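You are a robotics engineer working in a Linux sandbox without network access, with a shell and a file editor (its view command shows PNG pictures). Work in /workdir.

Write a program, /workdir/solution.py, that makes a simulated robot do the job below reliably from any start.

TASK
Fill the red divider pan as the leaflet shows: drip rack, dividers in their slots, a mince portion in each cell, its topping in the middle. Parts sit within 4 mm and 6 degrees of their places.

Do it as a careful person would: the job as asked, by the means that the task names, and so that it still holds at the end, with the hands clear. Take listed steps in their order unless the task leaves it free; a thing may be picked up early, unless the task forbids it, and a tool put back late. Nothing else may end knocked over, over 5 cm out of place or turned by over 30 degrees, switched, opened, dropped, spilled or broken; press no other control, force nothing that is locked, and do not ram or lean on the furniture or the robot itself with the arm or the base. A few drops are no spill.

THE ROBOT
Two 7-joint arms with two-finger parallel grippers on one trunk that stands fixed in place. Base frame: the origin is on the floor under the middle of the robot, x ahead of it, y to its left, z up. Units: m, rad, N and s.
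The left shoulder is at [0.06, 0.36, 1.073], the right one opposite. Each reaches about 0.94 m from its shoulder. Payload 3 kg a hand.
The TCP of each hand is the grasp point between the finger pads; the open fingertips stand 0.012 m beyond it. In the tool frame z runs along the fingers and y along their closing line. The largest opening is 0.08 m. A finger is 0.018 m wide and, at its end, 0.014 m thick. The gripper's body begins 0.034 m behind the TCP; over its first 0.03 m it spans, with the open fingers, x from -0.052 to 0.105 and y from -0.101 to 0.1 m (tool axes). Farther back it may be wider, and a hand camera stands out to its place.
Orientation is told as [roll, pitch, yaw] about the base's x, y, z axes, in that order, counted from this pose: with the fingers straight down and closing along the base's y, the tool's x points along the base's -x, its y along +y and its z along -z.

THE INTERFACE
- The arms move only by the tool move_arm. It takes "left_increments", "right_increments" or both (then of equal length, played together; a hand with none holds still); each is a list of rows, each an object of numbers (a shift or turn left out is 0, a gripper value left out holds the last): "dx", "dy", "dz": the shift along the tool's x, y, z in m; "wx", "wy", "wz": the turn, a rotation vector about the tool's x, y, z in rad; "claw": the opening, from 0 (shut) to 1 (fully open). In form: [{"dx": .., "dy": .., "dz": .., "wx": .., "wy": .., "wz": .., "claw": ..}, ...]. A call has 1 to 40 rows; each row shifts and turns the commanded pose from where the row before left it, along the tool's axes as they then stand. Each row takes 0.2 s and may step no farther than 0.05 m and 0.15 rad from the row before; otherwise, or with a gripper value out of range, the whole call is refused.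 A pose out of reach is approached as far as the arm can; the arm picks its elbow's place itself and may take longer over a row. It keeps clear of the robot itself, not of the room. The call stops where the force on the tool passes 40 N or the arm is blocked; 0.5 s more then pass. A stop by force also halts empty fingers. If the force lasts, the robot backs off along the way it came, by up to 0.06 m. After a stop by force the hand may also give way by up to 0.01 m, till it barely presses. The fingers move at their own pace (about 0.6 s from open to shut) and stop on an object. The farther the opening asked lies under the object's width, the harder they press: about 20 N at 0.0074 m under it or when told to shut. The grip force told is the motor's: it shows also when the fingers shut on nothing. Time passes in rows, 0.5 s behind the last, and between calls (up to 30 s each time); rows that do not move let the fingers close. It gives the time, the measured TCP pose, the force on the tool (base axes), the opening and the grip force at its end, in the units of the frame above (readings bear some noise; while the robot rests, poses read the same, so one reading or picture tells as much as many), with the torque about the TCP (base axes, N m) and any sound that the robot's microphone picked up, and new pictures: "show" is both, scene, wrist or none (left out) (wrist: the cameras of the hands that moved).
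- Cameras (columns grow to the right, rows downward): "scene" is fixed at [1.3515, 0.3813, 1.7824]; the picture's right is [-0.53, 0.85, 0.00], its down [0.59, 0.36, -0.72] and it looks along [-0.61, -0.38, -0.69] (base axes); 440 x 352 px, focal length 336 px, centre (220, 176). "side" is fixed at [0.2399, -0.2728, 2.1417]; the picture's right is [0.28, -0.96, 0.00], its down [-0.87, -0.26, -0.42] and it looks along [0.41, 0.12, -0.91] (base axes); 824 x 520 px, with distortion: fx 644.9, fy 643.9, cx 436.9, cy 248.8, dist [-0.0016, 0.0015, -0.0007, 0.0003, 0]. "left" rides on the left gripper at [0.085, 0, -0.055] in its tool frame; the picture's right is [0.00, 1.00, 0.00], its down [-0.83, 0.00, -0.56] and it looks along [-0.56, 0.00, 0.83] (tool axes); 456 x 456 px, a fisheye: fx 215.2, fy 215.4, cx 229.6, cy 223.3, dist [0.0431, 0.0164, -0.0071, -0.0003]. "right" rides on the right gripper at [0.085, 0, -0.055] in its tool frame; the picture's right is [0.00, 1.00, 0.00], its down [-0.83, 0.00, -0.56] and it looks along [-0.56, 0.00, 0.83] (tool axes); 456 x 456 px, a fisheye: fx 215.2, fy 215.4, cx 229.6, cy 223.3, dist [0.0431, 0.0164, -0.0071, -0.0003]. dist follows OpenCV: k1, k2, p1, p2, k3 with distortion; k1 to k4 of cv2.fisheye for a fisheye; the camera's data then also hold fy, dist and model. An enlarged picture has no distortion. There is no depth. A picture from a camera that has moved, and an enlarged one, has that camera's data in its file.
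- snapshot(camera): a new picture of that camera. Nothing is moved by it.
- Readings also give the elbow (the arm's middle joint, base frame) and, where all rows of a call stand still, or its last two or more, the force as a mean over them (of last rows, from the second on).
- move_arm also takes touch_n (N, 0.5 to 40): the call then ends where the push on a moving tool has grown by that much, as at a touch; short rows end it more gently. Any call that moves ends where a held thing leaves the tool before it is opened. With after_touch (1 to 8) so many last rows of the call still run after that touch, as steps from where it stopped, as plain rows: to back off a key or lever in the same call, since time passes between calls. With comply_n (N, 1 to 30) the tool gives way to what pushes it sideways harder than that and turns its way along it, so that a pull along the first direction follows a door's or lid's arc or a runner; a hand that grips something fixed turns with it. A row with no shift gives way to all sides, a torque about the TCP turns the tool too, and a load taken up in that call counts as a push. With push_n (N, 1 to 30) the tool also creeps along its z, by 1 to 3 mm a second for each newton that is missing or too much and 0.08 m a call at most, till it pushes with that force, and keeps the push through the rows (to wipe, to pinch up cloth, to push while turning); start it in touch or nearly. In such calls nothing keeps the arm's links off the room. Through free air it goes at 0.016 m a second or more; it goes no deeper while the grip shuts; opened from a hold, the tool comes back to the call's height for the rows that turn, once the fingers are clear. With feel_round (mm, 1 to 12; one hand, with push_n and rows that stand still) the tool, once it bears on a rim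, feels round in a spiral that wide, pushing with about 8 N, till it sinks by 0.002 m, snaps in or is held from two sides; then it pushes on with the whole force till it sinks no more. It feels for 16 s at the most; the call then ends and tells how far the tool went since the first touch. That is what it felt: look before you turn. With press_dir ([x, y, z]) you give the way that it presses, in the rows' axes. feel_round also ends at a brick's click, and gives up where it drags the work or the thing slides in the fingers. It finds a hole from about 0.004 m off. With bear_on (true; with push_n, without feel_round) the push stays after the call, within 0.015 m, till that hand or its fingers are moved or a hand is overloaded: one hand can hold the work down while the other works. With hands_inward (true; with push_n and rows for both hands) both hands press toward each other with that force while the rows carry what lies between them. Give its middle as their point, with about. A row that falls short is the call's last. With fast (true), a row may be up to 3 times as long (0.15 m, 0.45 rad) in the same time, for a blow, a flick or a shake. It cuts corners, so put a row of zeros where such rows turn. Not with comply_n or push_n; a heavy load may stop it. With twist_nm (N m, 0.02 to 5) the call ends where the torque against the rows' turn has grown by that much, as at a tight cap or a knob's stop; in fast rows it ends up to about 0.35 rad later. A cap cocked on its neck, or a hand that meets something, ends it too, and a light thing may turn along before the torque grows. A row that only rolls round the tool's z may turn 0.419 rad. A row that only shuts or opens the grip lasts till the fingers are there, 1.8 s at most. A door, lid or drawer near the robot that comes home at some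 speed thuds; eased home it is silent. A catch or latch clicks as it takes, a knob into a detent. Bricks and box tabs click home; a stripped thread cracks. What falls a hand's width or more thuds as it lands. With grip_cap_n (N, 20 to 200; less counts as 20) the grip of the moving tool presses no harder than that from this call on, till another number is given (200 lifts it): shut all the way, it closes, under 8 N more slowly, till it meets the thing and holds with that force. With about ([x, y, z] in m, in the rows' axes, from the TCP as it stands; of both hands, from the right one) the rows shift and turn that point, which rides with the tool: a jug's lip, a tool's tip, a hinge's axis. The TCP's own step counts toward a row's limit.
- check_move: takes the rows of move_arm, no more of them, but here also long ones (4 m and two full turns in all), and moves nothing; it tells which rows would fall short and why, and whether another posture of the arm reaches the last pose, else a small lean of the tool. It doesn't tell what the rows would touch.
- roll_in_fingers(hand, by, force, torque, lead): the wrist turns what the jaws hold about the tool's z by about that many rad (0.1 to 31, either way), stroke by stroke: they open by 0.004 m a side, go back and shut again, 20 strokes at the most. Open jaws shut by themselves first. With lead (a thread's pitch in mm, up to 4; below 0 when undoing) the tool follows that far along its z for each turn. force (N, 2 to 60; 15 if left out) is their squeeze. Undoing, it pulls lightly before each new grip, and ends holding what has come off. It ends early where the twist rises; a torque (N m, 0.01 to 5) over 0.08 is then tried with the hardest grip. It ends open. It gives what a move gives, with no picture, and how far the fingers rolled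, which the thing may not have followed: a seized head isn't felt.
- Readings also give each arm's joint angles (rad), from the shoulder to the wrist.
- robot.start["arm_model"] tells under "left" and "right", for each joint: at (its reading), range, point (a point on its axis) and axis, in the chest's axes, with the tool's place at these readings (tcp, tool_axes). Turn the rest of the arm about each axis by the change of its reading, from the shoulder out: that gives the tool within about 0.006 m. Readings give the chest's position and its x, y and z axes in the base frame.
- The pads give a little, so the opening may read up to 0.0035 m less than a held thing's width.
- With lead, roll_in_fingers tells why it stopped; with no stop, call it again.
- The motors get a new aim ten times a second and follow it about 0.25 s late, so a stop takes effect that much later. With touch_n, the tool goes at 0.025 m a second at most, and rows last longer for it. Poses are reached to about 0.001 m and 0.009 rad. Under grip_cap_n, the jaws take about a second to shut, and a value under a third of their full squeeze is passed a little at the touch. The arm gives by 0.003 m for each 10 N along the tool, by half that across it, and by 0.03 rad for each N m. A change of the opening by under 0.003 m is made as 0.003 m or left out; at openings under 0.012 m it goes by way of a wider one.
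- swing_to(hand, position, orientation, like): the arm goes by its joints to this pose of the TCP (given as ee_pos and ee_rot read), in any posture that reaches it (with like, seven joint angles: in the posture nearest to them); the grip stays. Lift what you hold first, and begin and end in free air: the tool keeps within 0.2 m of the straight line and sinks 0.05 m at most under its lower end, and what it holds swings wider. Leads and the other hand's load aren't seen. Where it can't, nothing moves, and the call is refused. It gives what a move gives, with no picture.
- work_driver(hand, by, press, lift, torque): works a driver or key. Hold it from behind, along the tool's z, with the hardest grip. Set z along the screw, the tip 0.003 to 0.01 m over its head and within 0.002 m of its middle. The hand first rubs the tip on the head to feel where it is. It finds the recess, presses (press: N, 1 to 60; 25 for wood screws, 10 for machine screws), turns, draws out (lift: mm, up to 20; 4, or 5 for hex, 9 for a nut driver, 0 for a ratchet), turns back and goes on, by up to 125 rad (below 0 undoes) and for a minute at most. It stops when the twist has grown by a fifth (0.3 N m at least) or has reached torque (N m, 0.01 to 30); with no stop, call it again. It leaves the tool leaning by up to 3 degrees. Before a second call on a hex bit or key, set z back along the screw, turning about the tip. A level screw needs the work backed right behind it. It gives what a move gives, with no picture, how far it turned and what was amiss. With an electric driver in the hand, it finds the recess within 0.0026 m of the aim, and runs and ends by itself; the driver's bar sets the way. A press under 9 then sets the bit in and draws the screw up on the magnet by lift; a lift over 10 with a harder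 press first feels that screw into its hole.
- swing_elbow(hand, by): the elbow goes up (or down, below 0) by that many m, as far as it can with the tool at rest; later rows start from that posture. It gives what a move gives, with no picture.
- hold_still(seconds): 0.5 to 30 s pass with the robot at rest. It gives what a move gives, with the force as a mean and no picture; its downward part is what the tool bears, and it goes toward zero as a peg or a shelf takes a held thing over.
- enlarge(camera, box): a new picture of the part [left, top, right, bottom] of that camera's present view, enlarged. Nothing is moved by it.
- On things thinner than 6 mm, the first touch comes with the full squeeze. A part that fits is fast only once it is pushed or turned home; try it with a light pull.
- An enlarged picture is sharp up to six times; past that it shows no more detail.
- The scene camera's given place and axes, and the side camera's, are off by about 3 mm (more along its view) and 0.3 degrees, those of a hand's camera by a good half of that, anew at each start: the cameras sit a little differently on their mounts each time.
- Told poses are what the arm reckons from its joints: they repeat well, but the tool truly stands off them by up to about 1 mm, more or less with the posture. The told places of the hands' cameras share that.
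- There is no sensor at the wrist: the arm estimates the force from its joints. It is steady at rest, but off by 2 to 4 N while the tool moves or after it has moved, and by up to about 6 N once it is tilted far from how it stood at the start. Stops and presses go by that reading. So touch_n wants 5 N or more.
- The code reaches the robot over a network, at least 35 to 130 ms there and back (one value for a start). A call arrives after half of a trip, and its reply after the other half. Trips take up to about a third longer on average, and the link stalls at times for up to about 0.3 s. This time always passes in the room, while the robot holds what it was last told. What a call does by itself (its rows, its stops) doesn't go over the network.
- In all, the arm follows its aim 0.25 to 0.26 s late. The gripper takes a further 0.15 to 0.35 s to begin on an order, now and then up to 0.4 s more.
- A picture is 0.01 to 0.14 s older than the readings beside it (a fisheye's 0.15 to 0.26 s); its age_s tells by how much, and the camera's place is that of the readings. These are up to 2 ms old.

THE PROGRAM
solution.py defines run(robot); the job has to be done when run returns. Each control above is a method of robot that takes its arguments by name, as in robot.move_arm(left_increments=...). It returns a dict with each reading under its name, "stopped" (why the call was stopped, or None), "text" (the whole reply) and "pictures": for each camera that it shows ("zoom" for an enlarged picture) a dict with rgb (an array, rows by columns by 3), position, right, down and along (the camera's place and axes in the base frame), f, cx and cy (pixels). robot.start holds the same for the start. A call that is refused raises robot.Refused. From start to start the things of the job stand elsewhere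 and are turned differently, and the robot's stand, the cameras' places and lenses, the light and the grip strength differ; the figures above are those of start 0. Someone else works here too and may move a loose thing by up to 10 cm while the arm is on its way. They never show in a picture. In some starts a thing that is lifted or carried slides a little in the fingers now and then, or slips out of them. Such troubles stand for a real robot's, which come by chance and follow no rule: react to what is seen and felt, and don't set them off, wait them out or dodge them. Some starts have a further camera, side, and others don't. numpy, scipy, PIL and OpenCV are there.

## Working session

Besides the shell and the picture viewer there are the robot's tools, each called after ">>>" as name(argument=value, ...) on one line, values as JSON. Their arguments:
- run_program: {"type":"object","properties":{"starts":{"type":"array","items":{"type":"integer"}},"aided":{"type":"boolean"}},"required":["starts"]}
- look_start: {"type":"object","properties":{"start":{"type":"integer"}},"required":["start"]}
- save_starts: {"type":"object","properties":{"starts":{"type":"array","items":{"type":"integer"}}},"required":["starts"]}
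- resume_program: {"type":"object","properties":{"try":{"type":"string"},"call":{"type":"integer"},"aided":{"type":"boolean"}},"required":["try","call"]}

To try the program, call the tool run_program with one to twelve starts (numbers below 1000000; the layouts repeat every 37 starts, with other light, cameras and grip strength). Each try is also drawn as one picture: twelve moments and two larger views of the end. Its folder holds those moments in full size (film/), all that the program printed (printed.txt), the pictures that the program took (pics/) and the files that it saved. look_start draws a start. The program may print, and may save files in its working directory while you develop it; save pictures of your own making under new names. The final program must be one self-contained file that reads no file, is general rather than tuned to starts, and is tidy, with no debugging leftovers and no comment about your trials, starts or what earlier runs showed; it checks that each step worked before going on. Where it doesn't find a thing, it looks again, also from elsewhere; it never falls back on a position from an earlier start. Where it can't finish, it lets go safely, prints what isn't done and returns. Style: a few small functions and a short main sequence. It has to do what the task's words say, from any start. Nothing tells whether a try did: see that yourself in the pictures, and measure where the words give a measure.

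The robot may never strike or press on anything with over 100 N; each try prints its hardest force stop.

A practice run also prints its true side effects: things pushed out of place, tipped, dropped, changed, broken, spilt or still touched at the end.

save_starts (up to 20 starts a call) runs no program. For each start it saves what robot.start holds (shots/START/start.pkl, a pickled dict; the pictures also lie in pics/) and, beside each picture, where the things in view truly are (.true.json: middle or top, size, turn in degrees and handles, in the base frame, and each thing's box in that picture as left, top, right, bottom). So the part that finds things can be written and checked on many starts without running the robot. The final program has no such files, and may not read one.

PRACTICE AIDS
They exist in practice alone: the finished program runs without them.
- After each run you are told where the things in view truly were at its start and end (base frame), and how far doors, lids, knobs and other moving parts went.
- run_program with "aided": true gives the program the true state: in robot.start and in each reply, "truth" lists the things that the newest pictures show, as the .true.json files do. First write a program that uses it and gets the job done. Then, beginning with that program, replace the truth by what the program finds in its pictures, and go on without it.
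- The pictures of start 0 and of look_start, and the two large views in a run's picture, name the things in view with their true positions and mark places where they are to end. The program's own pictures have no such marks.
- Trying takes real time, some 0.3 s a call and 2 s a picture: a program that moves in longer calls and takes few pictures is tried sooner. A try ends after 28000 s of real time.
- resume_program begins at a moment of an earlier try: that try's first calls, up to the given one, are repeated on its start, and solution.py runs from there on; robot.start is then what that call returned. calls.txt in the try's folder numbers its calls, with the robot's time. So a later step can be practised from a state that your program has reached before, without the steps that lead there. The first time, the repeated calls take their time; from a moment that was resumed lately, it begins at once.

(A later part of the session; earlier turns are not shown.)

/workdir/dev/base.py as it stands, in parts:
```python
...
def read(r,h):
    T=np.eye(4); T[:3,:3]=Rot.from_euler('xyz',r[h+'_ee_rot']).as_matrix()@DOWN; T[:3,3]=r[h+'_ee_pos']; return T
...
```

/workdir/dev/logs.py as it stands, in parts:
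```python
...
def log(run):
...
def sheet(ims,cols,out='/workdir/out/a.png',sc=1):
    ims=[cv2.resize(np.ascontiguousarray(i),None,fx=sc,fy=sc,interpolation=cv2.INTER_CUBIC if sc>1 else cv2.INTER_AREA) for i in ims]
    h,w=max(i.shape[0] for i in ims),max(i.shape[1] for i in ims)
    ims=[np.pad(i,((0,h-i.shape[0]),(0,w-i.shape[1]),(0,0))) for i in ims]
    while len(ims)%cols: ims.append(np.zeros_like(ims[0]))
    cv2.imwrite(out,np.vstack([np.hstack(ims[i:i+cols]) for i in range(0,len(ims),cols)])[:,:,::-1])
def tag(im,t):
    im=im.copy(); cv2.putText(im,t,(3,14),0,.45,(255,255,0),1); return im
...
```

```bash
cd /workdir; for s in 73 74 75 76 77 78 79 80 81 82; do echo == $s; grep -E "DROPPING|LOST|SLIDE fallen|TOP|TAKE_FROM|left the tool" runs/032_start$s/notes.txt | cut -c1-110 | grep -v "LOST" | tr '\n' '|' | cut -c1-700; echo; done; cat > dev/ends.py <<'E'
exec(open('/workdir/dev/vt.py').read())
ims=[]
for r in sys.argv[1:]:
    L=log(r); e=[e for e in L if e['label']=='inspect'][-1]
    ims.append(tag((255*(e['pic']['rgb'][40:360,68:388]/255.)**.75).astype(np.uint8),r[9:]))
sheet(ims,4,sc=1.2)
E
python dev/ends.py 032_start{73,75,77,78,79,80,82}
```

```text
== 73
102 STOP  the force on the tool changed by  [690.9, 290.0, 985.8] 1.6 37.6|135 STOP  the force on the tool changed by  [691.1, 235.4, 986.3] 1.6 38.0|136 STOP  the force on the tool changed by  [691.0, 235.5, 986.3] 1.6 38.1|156 DROPPING divider 7 21 [-23.0, 234.0, 76.0]|210 TOP 1 [-0.21, 0.67, -0.09, 0.65] {'f': 558.2, 'cx': 237.0, 'cy': 240.9} (456, 456, 3)|213 STOP  the force on the tool changed by  [681.0, 448.6, 934.4] 56.2 0.1|232 TAKE_FROM True right|242 TAKE_FROM True left|262 STOP  the force on the tool changed by  [691.4, 181.1, 988.3] 1.6 37.8|263 STOP  the force on the tool changed by  [691.2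, 181.5, 987.6] 1.6 37.9|282 DROPPING mince 2 16 [15.0, -211.0, 35.0]|338 DROPPING mince 

== 74
77 STOP  the force on the tool changed by  [742.9, 242.2, 1004.1] 7.8 40.7|113 STOP  the force on the tool changed by  [741.6, 188.8, 982.9] 1.7 41.1|209 STOP  the force on the tool changed by  [649.6, -112.3, 976.3] 62.8 0.0|210 STOP  the force on the tool changed by  [649.6, -112.2, 976.1] 62.8 0.1|482 DROPPING onion 12 31 [-62.0, -141.0, 20.0]|541 DROPPING onion 2 16 [-62.0, -113.0, 75.0]|

== 75
66 DROPPING rack 8 18 [29.0, 212.0, 68.0]|76 STOP  the force on the tool changed by  [662.9, -41.2, 1065.4] 7.7 32.3|77 STOP  the force on the tool changed by  [663.2, -40.8, 1065.1] 7.7 32.1|84 STOP  the force on the tool changed by  [662.3, -39.5, 1065.1] 7.7 32.5|85 STOP  the force on the tool changed by  [662.3, -39.9, 1064.8] 7.7 32.0|92 STOP  the force on the tool changed by  [663.0, -42.3, 1064.3] 7.8 32.2|93 STOP  the force on the tool changed by  [662.3, -42.2, 1064.6] 7.8 32.8|100 STOP  the force on the tool changed by  [663.8, -40.4, 1064.3] 7.8 32.5|101 STOP  the force on the tool changed by  [664.5, -41.1, 1064.0] 7.8 33.1|108 STOP  the force on the tool changed by  [659.8, -41.

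== 76
57 DROPPING rack 1 15 [77.0, 329.0, 44.0]|193 DROPPING divider 1 25 [-86.0, 290.0, 27.0]|435 DROPPING mince 18 18 [25.0, -5.0, 76.0]|622 DROPPING egg 15 21 [-90.0, -29.0, 76.0]|

== 77
69 DROPPING rack 4 36 [74.0, 364.0, 176.0]|174 DROPPING divider 8 26 [-63.0, 174.0, 78.0]|

== 78
57 DROPPING rack 8 22 [52.0, 207.0, 42.0]|130 STOP  the force on the tool changed by  [458.3, 34.0, 1004.0] 7.9 33.9|148 DROPPING divider 2 12 [-44.0, 195.0, 27.0]|209 STOP  the force on the tool changed by  [511.6, 29.9, 1017.4] 1.8 34.1|218 STOP  the force on the tool changed by  [510.4, 30.5, 1016.4] 1.8 34.2|219 STOP  the force on the tool changed by  [510.8, 30.7, 1015.4] 1.8 33.8|228 STOP  the force on the tool changed by  [513.2, 31.5, 1012.3] 1.8 34.1|229 STOP  the force on the tool changed by  [513.5, 30.9, 1008.8] 1.8 34.2|230 STOP  the force on the tool changed by  [513.1, 31.5, 1007.9] 1.8 34.1|240 STOP  the force on the tool changed by  [511.2, 33.9, 1004.6] 1.8 34.5|241 STOP  t

== 79
129 DROPPING divider 2 25 [-87.0, 277.0, 27.0]|204 STOP  the force on the tool changed by  [746.9, 185.2, 1011.0] 1.9 27.1|205 STOP  the force on the tool changed by  [747.5, 185.2, 1008.9] 1.9 26.8|206 STOP  the force on the tool changed by  [746.8, 185.1, 1005.5] 1.9 26.6|207 STOP  the force on the tool changed by  [747.7, 185.6, 1001.1] 1.9 26.9|217 STOP  the force on the tool changed by  [747.7, 187.0, 1000.0] 1.9 27.0|218 STOP  the force on the tool changed by  [748.1, 186.4, 998.0] 1.9 27.0|219 STOP  the force on the tool changed by  [747.9, 186.8, 994.4] 1.9 27.4|220 STOP  the force on the tool changed by  [748.3, 186.4, 992.7] 1.9 26.7|

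== 80
88 DROPPING divider 6 25 [-57.0, 183.0, 76.0]|

== 81
62 DROPPING rack 24 30 [60.0, 136.0, 115.0]|209 STOP  the force on the tool changed by  [747.4, 195.9, 1024.9] 1.6 37.9|212 STOP  the force on the tool changed by  [749.5, 201.6, 982.7] 1.6 38.2|277 STOP  the held thing left the tool; the [765.1, -29.4, 958.4] 44.8 2.7|314 DROPPING mince 17 20 [-22.0, -58.0, 78.0]|388 STOP  the held thing left the tool; the [764.8, -180.7, 960.4] 42.8 27.9|435 STOP  the held thing left the tool; the [591.9, -93.5, 931.5] 35.2 25.1|444 DROPPING onion 9 32 [-94.0, -161.0, 35.0]|564 DROPPING green pepper 7 16 [-97.0, -122.0, 32.0]|

== 82
126 DROPPING rack 12 13 [23.0, 24.0, 70.0]|196 DROPPING divider 24 26 [-24.0, 23.0, 77.0]|
```

View /workdir/out/a.png

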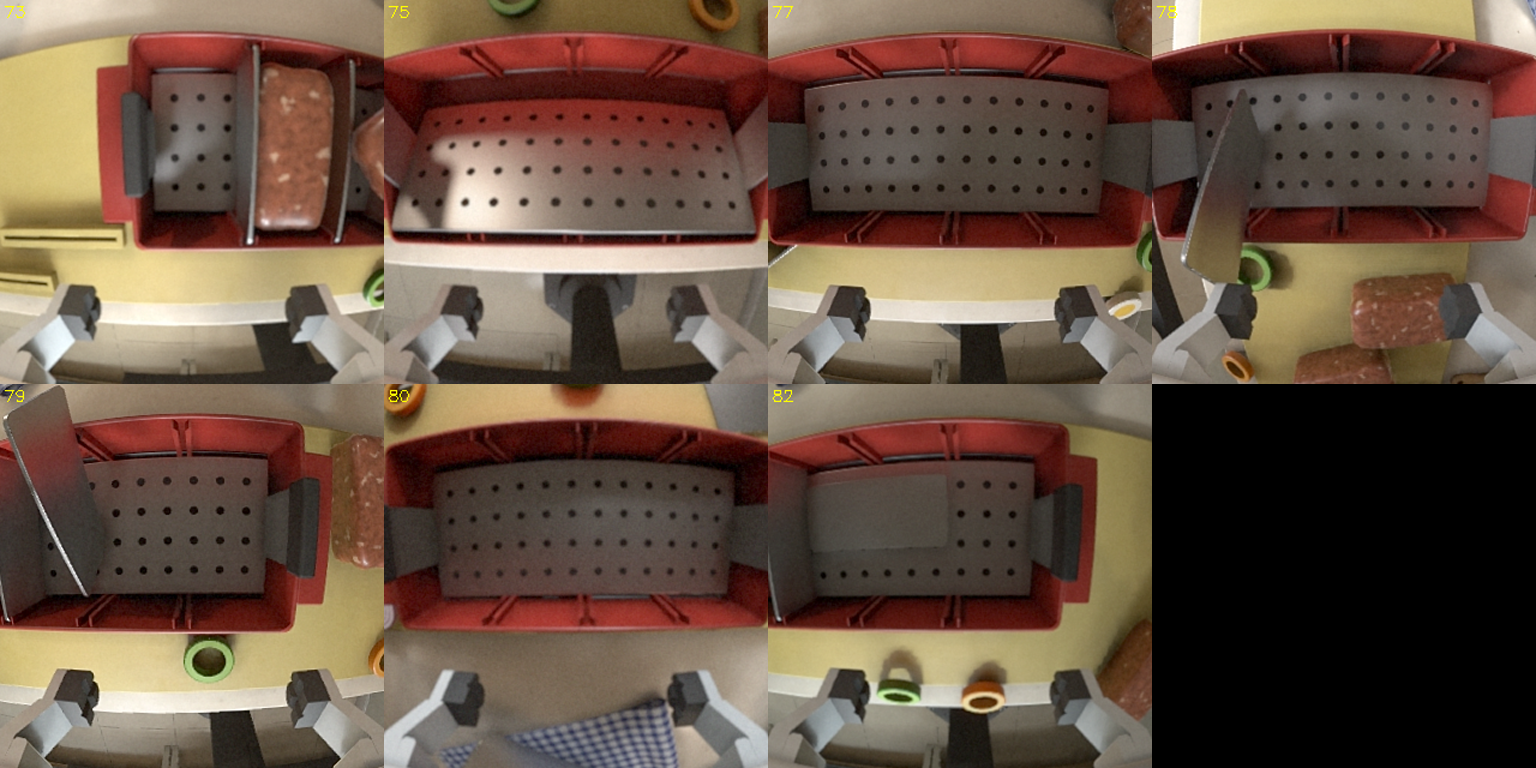

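```bash
cd /workdir; wc -l src/*.py; cat src/a_geom.py
```

```text
  124 src/a_geom.py
  168 src/b_arm.py
  265 src/c_vision.py
  219 src/d_plan.py
  412 src/e_job.py
 1188 total
"""Fill the divider pan as the leaflet shows: rack, dividers, mince, toppings.

Poses are 4x4 matrices in the base frame. A thing's frame lies in the middle of its underside, with y along the
line on which the fingers close. A hand's frame lies in the TCP, with z up the fingers and y along their closing line.
"""
from collections import namedtuple
from contextlib import suppress
from copy import copy
from functools import lru_cache
from itertools import product

import cv2
import numpy as np
from numpy.linalg import inv, norm
from scipy.spatial import ConvexHull
from scipy.spatial.transform import Rotation

MM = 0.001
COUNTER, BOARD = 0.910, 0.922
BOARD_HALF = np.array([0.11, 0.42])
HOLDERS = [(-0.042, 0.22), (-0.085, 0.29), (-0.042, 0.355)]  # the dividers' stands on the board
SLOTS = [0.0545, 0.0, -0.0545]  # along the pan
CELLS = [0.0825, 0.0275, -0.0275, -0.0825]  # their middles along the pan
TOPPINGS = ["onion", "green pepper", "egg", "orange pepper"]  # from left to right on the leaflet
FOOD = ["mince", *TOPPINGS]
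FALLEN = "fallen divider"


# ---------------------------------------------------------------- poses and shapes

def frame(x=0.0, y=0.0, z=0.0, roll=0.0, pitch=0.0, yaw=0.0):
    """The pose that is turned by yaw, then tipped by the level rotation vector (roll, pitch)."""
    pose = np.eye(4)
    tip, turn = (cv2.Rodrigues(np.array(vector, float))[0] for vector in ((roll, pitch, 0), (0, 0, yaw)))
    pose[:3, :3] = tip @ turn
    pose[:3, 3] = x, y, z
    return pose


def unframe(pose):
    """The six numbers that frame() makes this pose of."""
    up, turn = pose[:3, 2], pose[:3, :3]
    tip = np.array([-up[1], up[0]]) / np.sinc(np.arccos(np.clip(up[2], -0.999, 1)) / np.pi)
    return np.r_[pose[:3, 3], tip, np.arctan2(turn[1, 0] - turn[0, 1], turn[0, 0] + turn[1, 1])]


def raised(pose, height):
    return frame(z=height) @ pose


def at_least(pose, height):
    """The pose, raised if it lies less than that height above the board."""
    return raised(pose, max(BOARD + height - pose[2, 3], 0))


def apply(pose, points):
    return points @ np.swapaxes(pose[..., :3, :3], -1, -2) + pose[..., None, :3, 3]


def apart(pose, other):
    return norm(pose[:3, 3] - other[:3, 3])


def wrapped(angle, period=2 * np.pi):
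    return (angle + period / 2) % period - period / 2


def box(xs, ys, zs):
    """The corners of a box whose limits are given in mm."""
    return np.array(list(product(xs, ys, zs)), float) * MM


def rounded(half_x, half_y, corner, levels):
    """An upright body with rounded corners; levels holds its (height, inset) pairs, all in mm."""
    angle = (np.arange(32) + 0.5) * np.pi / 16
    ring = np.c_[np.cos(angle), np.sin(angle)]
    core = np.sign(ring) * (half_x - corner, half_y - corner)
    return np.vstack([np.c_[core + ring * (corner - inset), np.full(32, z)] for z, inset in levels]) * MM


def mirrored(*parts):
    return [part * (side, side, 1) for part in parts for side in (1, -1)]


SLICE = [rounded(19.7, 19.7, 19.7, [(0, 0), (10.5, 0)])]
SHAPES = {  # convex parts
    "pan": mirrored(box((53, 56), (-116, 116), (0, 61)), box((-56, 56), (113, 116), (0, 61)),
                    box((-40, 40), (116, 132), (58, 61))),
    "rack": [box((-46.5, 46.5), (-110, 110), (7, 9))] + mirrored(box((-20.5, 20.5), (104, 112), (64, 84))),
    "divider": [np.vstack([box((-50, 50), (-1, 1), (0,)), box((-52, 52), (-1, 1), (49,))])],
    FALLEN: [rounded(52, 24.5, 4, [(0, 0), (2, 0)])],
    "mince": [rounded(45, 23.5, 11, [(0, 3), (1, 1), (3.5, 0), (34, 0), (38, 1.2), (40.6, 3.7), (41.8, 8)])],
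    **{name: SLICE for name in TOPPINGS},
}
Grip = namedtuple("Grip", "width tips offsets force")  # tips: the fingertips' height; force: the least that holds it
GRIPS = {"rack": Grip(0.008, 0.065, (0.108, -0.108), None), "divider": Grip(0.002, 0.035, (0,), None),
         FALLEN: Grip(0.049, 0.0005, (0,), None), "mince": Grip(0.047, 0.024, (0,), 3.3),
         **{name: Grip(0.040, 0.002, (0,), 1.5) for name in TOPPINGS}}
CAMERA = frame(-0.085, 0, 0.055)  # on the hand


def hand_parts(gap):
    """The hand's convex parts: fingers, body, wrist, the box beside it and the camera."""
    y = gap / 2 / MM
    finger = np.vstack([box((-9, 9), (y, y + 14.5), (-12.5,)), box((-10, 10), (y, y + 26), (21,))])
    return mirrored(finger, box((-11, 11), (y + 10, y + 26), (21, 33))) + [
        box((-20, 20), (-104, 104), (32, 105)), box((-45, 45), (-45, 45), (108, 200)),
        box((28, 54), (-13, 13), (44, 80)), box((-108, -72), (-13, 13), (44, 82))]


class Thing:
    def __init__(self, kind, pose):
        self.kind, self.pose = kind, pose

    def parts(self):
        return [apply(self.pose, part) for part in SHAPES[self.kind]]

    def middle(self):
        return apply(self.pose, np.vstack(SHAPES[self.kind])).mean(0)

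    def holds(self, point):
        """Whether the point lies within this thing's bounds."""
        local, corners = apply(inv(self.pose), point[None])[0], np.vstack(SHAPES[self.kind])
        return ((corners.min(0) - 0.005 < local) & (local < corners.max(0) + 0.005)).all()
```

```bash
cd /workdir; cat src/c_vision.py
```

```text
# ---------------------------------------------------------------- seeing

ANY = (-9, 9)
COLOURS = {  # limits of brightness, redness and blueness, each as a logarithm and counted from the board's
    "yellow": (ANY, (-0.15, 0.15), (-0.25, 0.22)),
    "red": (ANY, (0.62, 9), (0.05, 9)),
    "mince": ((-1.7, 0.3), (0.12, 0.72), (-0.1, 0.55)),
    "steel": (ANY, (-0.3, 0.2), (0.2, 0.8)),
    "green": (ANY, (-9, -0.12), (-9, 0.25)),
    "orange": (ANY, (0.12, 0.8), (-9, 0.03)),
    "white": ((-0.25, 9), (-0.2, 0.08), (0.2, 0.7)),
    "yolk": (ANY, (-0.05, 0.3), (-9, -0.22)),
}


def solids(parts):
    """The bounding planes of convex parts."""
    planes = [np.unique(ConvexHull(part).equations.round(6), axis=0) for part in parts]
    return np.array([np.resize(own, (max(map(len, planes)), 4)) for own in planes], np.float32)


class Outline:
    """Convex parts of one colour."""

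    def __init__(self, colour, *parts):
        self.colour, self.parts, self.solids, ends, sides = colour, parts, solids(parts), [], []
        for hull in map(ConvexHull, parts):
            for (face, corner), other in np.ndenumerate(hull.neighbors):
                if face < other and not np.allclose(*hull.equations[[face, other]]):
                    ends.append(hull.points[np.delete(hull.simplices[face], corner)])
                    sides.append(hull.equations[[face, other]])
        self.ends, self.sides = np.array(ends), np.array(sides)

    def contour(self, eye):
        """Points along the silhouette as seen from the eye, their outward normals and their weights."""
        facing = self.sides @ np.r_[eye, 1] > 0
        edges = np.flatnonzero(facing[:, 0] != facing[:, 1])
        lengths = norm(self.ends[edges, 1] - self.ends[edges, 0], axis=1) / 0.005
        counts = np.ceil(lengths).astype(int)
        shares = np.concatenate([(np.arange(count) + 0.5) / count for count in counts])[:, None]
        edges = edges.repeat(counts)
        way = self.ends[edges, 1] - self.ends[edges, 0]
        points = self.ends[edges, 0] + shares * way
        normals = np.cross(way, points - eye)
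        sines = norm(normals, axis=1) / norm(way, axis=1) / norm(points - eye, axis=1)
        normals *= (np.sign((normals * self.sides[edges, :, :3].sum(1)).sum(1)) / norm(normals, axis=1))[:, None]
        outer = ~crosses(self.solids, eye, points + normals * MM, 9)
        return points[outer], normals[outer], ((lengths / counts).repeat(counts) * sines)[outer]


def crosses(planes, eye, points, depth=1.0, margin=0.0):
    """Whether the sight lines to the points meet one of the solids within this share of their length."""
    slope = planes[..., :3] @ np.float32(points - eye).T + 1e-12
    share = np.float32(margin - planes @ np.r_[eye, 1])[..., None] / slope
    enter, leave = np.where(slope < 0, share, 0).max(1), np.where(slope > 0, share, depth).min(1)
    return (np.maximum(enter, 0) < np.minimum(leave, depth)).any(0)


HOLES = [box((x - 2.5, x + 2.5), (y - 2.5, y + 2.5), (8.9, 9))
         for x, y in product((np.arange(4) - 1.5) * 20, (np.arange(12) - 5.5) * 17.47)]
OUTLINES = {
    "board": [Outline("yellow", box((-110, 110), (-420, 420), (-12, 0)))],
    "pan": [Outline("red", rounded(55.3, 115.6, 4, [(58.5, 0), (60.5, 0)]), box((-39.4, 39.4), (-131.5, 131.5), (58, 61))),
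            Outline("dark", box((-54.3, 54.3), (-113.8, 113.8), (61.4, 61.5)))],
    "rack": [Outline("hole", *HOLES), Outline("steel", SHAPES["rack"][0])],
    "divider": [Outline(colour, box((-52, 52), (-1, 1), (48.8, 49))) for colour in ("bright", "steel")],
    FALLEN: [Outline("steel", *SHAPES[FALLEN])],
    "mince": [Outline("mince", *SHAPES["mince"])],
    "onion": [Outline("purple", *SLICE)],
    "green pepper": [Outline("green", *SLICE)],
    "egg": [Outline("yolk", rounded(11.5, 11.5, 11.5, [(10.4, 0), (10.5, 0)])), Outline("white", *SLICE)],
    "orange pepper": [Outline("orange", *SLICE)],
}
SLOT_LINES = {y: Outline("steel", box((-50, 50), (y / MM - 1, y / MM + 1), (61.3, 61.5))) for y in SLOTS}
IN_PAN = {**OUTLINES, "divider": OUTLINES["divider"][:1],
          "mince": [Outline(colour, *SHAPES["mince"]) for colour in ("mince", "bright")],
          "onion": [Outline("bright", rounded(19.2, 19.2, 19.2, [(10.4, 0), (10.5, 0)]))]}
SOLIDS = {kind: solids(parts) for kind, parts in SHAPES.items()}
FINGER = [box((-9, -8.9), (49.3, 54.4), (-10, 8)), box((-9, -8.9), (52.4, 67), (21.7, 40)),
          np.vstack([box((-9, -8.9), (48, 55.8), (5.3,)), box((-9, -8.9), (59, 67), (22,))])]
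FINGERS = [Outline("bright", *FINGER, *(part * (1, -1, 1) for part in FINGER))]  # white faces of the open fingers


class View:
    """A picture from a hand's camera."""

    def __init__(self, picture, hand, gap):
        self.lens, self.hand, self.gap, self.eye = picture, hand, gap, np.array(picture["position"])
        self.axes = np.column_stack([picture[name] for name in ("right", "down", "along")])
        self.fingers = solids(hand_parts(gap)[:5])
        self.rgb = cv2.GaussianBlur(picture["rgb"].astype(np.float32), (0, 0), 0.6) + 8
        red, green, blue = cv2.split(np.log(self.rgb))
        tones = np.dstack([(red + green + blue) / 3, red - green, blue - green])
        board = tones[(abs(tones[..., 1:] - (0.15, -0.58)) < (0.13, 0.2)).all(-1)]
        self.tones = tones - np.float32(np.median(board, 0) if len(board) > 2000 else (4.4, 0.15, -0.57))
        self.scores = {}

    def score(self, colour):
        """From 0 to 1, how much each pixel has this colour."""
        if colour not in self.scores:
            light = self.tones[..., 0].copy()
            if colour == "hole":
                disc = cv2.getStructuringElement(cv2.MORPH_ELLIPSE, (15, 15))
                self.scores[colour] = np.clip(cv2.morphologyEx(light, cv2.MORPH_BLACKHAT, disc) / 0.5, 0, 1)
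            elif colour == "purple":
                self.scores[colour] = np.clip((self.tones[..., 2] - 0.3) / 0.35, 0, 1)
            elif colour in ("bright", "dark"):
                contrast = light - cv2.blur(light, (25, 25))
                self.scores[colour] = np.clip(0.5 + (contrast if colour == "bright" else -contrast), 0, 1)
            else:
                low, high = np.float32(COLOURS[colour]).T
                inside = np.minimum(self.tones - low, high - self.tones) / np.float32((0.5, 0.14, 0.14))
                self.scores[colour] = np.clip(inside.min(-1) + 0.5, 0, 1)
        return self.scores[colour]

    def project(self, points):
        local = (points - self.eye) @ self.axes
        across = norm(local[..., :2], axis=-1, keepdims=True) + 1e-12
        angle = np.arctan2(across, local[..., 2:])
        if self.lens.get("model") == "fisheye":
            radius = angle * np.polyval([*self.lens["dist"][::-1], 1], np.minimum(angle, 1.3) ** 2)
        else:
            radius = np.tan(np.minimum(angle, 1.3))
        pixels = local[..., :2] / across * radius * (self.lens["f"], self.lens.get("fy", self.lens["f"]))
        return np.float32(pixels + (self.lens["cx"] - 0.5, self.lens["cy"] - 0.5))

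    def sample(self, image, points):
        return cv2.remap(image, self.project(points), None, cv2.INTER_LINEAR, borderMode=cv2.BORDER_REPLICATE)

    def shows(self, points, things=()):
        """Whether the points lie in the picture, with neither the hand nor one of the things before them."""
        off_centre = self.project(points) - np.array(self.rgb.shape[1::-1]) / 2
        shown = (abs(off_centre).max(-1) < len(self.rgb) / 2 - 5) & (norm(off_centre, axis=-1) < 1.1 * self.lens["f"])
        for pose, planes in [(self.hand, self.fingers)] + [(thing.pose, SOLIDS[thing.kind]) for thing in things]:
            local = apply(inv(pose), np.vstack([self.eye, points[shown]]))
            shown[shown] = ~crosses(planes, local[0], local[1:], margin=MM)
        return shown

    def edges(self, colour, points, normals, reach):
        """Along each normal, where the likeliest edge of this colour lies, how clear it is, and the search's step."""
        steps = np.maximum(norm(points - self.eye, axis=1) / self.lens["f"] * 0.7, reach / 5)
        ticks = np.arange(-14, 15)
        lines = points[:, None] + normals[:, None] * (steps[:, None] * ticks)[..., None]
        rgb, score = self.sample(self.rgb, lines), self.sample(self.score(colour), lines)
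        change = norm(rgb[:, 4:-2] - rgb[:, 2:-4], axis=-1) / rgb.mean((1, 2))[:, None]
        fall = (score[:, :-6] + score[:, 1:-5] - score[:, 5:-1] - score[:, 6:]) / 2
        clarity = change / (change + 0.3) * (0.15 + fall.clip(0))
        peaks = (change[:, 1:-1] >= change[:, :-2]) & (change[:, 1:-1] > change[:, 2:])
        nearness = np.exp(-0.5 * (ticks[4:-4] / np.maximum(reach / steps, 2.0)[:, None]) ** 2)
        rated = clarity[:, 1:-1] * peaks * nearness
        best, rows = rated.argmax(1), np.arange(len(points))
        before, peak, after = (change[rows, best + k] for k in range(3))
        tick = ticks[4:-4][best] + np.clip(0.5 * (after - before) / (2 * peak - before - after + 1e-6), -0.5, 0.5)
        return tick * steps, rated[rows, best], steps


def fit(outlines, pose, views, slack, reach=0.008, things=(), twins=()):
    """The pose near the given one whose outlines lie on the pictures' edges, and how well they do, from 0 to 1.

    Slack tells how far it may be off, along (mm) and about (degrees) its own axes. Things may hide it; those of them
    that are its twins also blot out the edges that they stand behind.
    """
    pivot = frame(*np.vstack(outlines[-1].parts).mean(0))
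    prior = np.diag(1 / np.r_[np.multiply(slack[:3], MM), np.radians(slack[3:])] ** 2)
    first = pose = pose @ pivot
    for reach in np.geomspace(reach, max(reach / 5, MM), 7)[[0, 1, 2, 3, 4, 5, 6, 6, 6]]:
        normal, pull, found, total = prior.copy(), prior @ unframe(inv(pose) @ first), 0, 1e-9
        for view, outline in product(views, outlines):
            own = pose @ inv(pivot)
            eye = apply(inv(own), view.eye[None])[0]
            local, outward, weights = outline.contour(eye)
            beside = local + outward * 0.002
            shown = view.shows(apply(own, local), things)
            for thing in twins:
                there = apply(inv(thing.pose) @ own, np.vstack([eye, beside]))
                shown &= ~crosses(SOLIDS[thing.kind], there[0], there[1:], 9)
            if shown.any():
                local, outward, weights = local[shown], outward[shown], weights[shown]
                offsets, clarity, steps = view.edges(outline.colour, apply(own, local), outward @ own[:3, :3].T, reach)
                levers = np.c_[outward, np.cross(local - pivot[:3, 3], outward)]
                weighted = levers.T * (weights * clarity / (steps ** 2 + (0.5 * MM) ** 2))
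                normal, pull = normal + weighted @ levers, pull + weighted @ offsets
                found, total = found + weights @ np.minimum(clarity / 0.3, 1), total + weights.sum()
                TRACE.append((view, apply(own, local), outward @ own[:3, :3].T, offsets, clarity, local, weights))
        pose = pose @ frame(*np.linalg.solve(normal, pull))
    return pose @ inv(pivot), found / (total + 3)


def mount_error(view):
    """How far the camera's told place is off, in the hand's axes."""
    body = copy(view)
    body.fingers = view.fingers[4:]
    return (inv(view.hand) @ fit(FINGERS, view.hand, [body], (2, 2, 2, 0.01, 0.01, 0.01), 0.003)[0])[:3, 3]


def top_side(view, pose):
    """Toward which side of its y a fallen divider's top lies. Its corners are round, the lower ones cut off farther."""
    pose, _ = fit(OUTLINES[FALLEN], pose, [view], (3, 3, 2, 1, 1, 2), 0.003)
    points = np.array([(52, 19, 2), (46.5, 24.5, 2), (50.8, 23.3, 2)]) * MM
    normals, fullness = np.array([(1, 0, 0), (0, 1, 0), (0.707, 0.707, 0)]), 0
    for corner in product((1, -1), (1, -1), (1,)):
        offsets, *_ = view.edges("steel", apply(pose, points * corner), normals * corner @ pose[:3, :3].T, 0.0012)
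        fullness += corner[1] * offsets @ (-0.707, -0.707, 1)
        TRACE.append(corner[1] * offsets @ (-0.707, -0.707, 1))
    return 1 if fullness > 0 else -1


def stencil(outline, yaw, cell):
    """The outline from above, as weights on a grid: positive just inside it, negative just outside."""
    parts = [apply(frame(yaw=yaw), part)[:, 1::-1] / cell for part in outline.parts]
    half = np.ceil(abs(np.vstack(parts)).max(0)).astype(int) + 6
    inside = np.zeros(2 * half[::-1] + 1, np.uint8)
    for part in parts:
        cv2.fillConvexPoly(inside, cv2.convexHull(np.int32((part * 0.99 + half) * 16)), 1, shift=4)
    inner, outer = (cv2.distanceTransform(side, cv2.DIST_L2, 3) for side in (inside, 1 - inside))
    inner, outer = (np.float32((0 < depth) & (depth < 4.5)) for depth in (inner, outer))
    return inner / inner.sum() - outer / outer.sum()


def spot(kind, views, middle, half, level=BOARD):
    """Where such a thing seems to stand, within half of the middle: (likeness, pose) pairs, the likeliest first."""
    cell = 0.005 if kind == "board" else 0.002
    xs, ys = (np.arange(mid - span, mid + span, cell) for mid, span in zip(middle, half))
    yaws = np.radians([0] if kind in TOPPINGS else range(-8, 9, 2) if kind == "board" else
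                      range(-90, 90, 10 if kind == "mince" else 3))
    likeness = np.zeros((len(yaws), len(xs), len(ys)), np.float32)
    outlines = OUTLINES[kind][:1] if kind == "egg" else OUTLINES[kind]
    for outline in outlines:
        height = level + min(outline.parts[0][:, 2].max(), 0.03 if kind == "mince" else 1)
        grid = np.stack(np.broadcast_arrays(xs[:, None], ys, height), -1)
        coarse = grid[::5, ::5]
        weights = [cv2.resize(view.shows(coarse.reshape(-1, 3)).reshape(coarse.shape[:2])
                              * ((view.eye[2] - height) / norm(coarse - view.eye, axis=-1)) ** 12, grid.shape[1::-1])
                   for view in views]
        plan = sum(weight * view.sample(view.score(outline.colour), grid) for view, weight in zip(views, weights))
        plan = np.float32(plan / (sum(weights) + 1e-9))
        for layer, yaw in zip(likeness, yaws):
            layer += cv2.filter2D(plan, -1, stencil(outline, yaw, cell), borderType=cv2.BORDER_CONSTANT)
    best = likeness.max(0) / len(outlines)
    peaks = np.argwhere((best == cv2.dilate(best, np.ones((13, 13)))) & (best > 0.08))
    found = [(best[i, j], frame(xs[i], ys[j], level, yaw=yaws[likeness[:, i, j].argmax()])) for i, j in peaks]
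    return sorted(found, key=lambda pair: -pair[0])


def rests(kind, pose, board):
    """How a thing at about this place can lie: on the board, on the counter, or leaning from one to the other."""
    x, y, *_, yaw = unframe(inv(board) @ pose)
    side = np.argmax(abs(np.array([x, y])) - BOARD_HALF)
    out = np.sign([x, y]) * np.eye(2)[side]
    over = out @ (x, y) - BOARD_HALF[side]
    extent = (apply(frame(yaw=yaw), SHAPES[kind][0])[:, :2] @ out).max()
    tilt = np.arcsin((BOARD - COUNTER) / (np.clip(over, 0, extent) + extent))
    leaning = frame(x, y, -np.clip(over, 0, extent) * np.tan(tilt), -out[1] * tilt, out[0] * tilt, yaw)
    ways = [(over < 0.008, frame(x, y, yaw=yaw)), (-0.008 < over < extent + 0.008, leaning),
            (over > extent - 0.008, frame(x, y, COUNTER - BOARD, yaw=yaw))]
    return [board @ way for possible, way in ways if possible]


def levelled(pose):
    """The pose of a thin thing, laid flat on the board or the counter if it lies that low."""
    x, y, z, *_, yaw = unframe(pose)
    return next((frame(x, y, level, yaw=yaw) for level in (BOARD, COUNTER) if abs(z - level) < 0.003), pose)
TRACE = []
```

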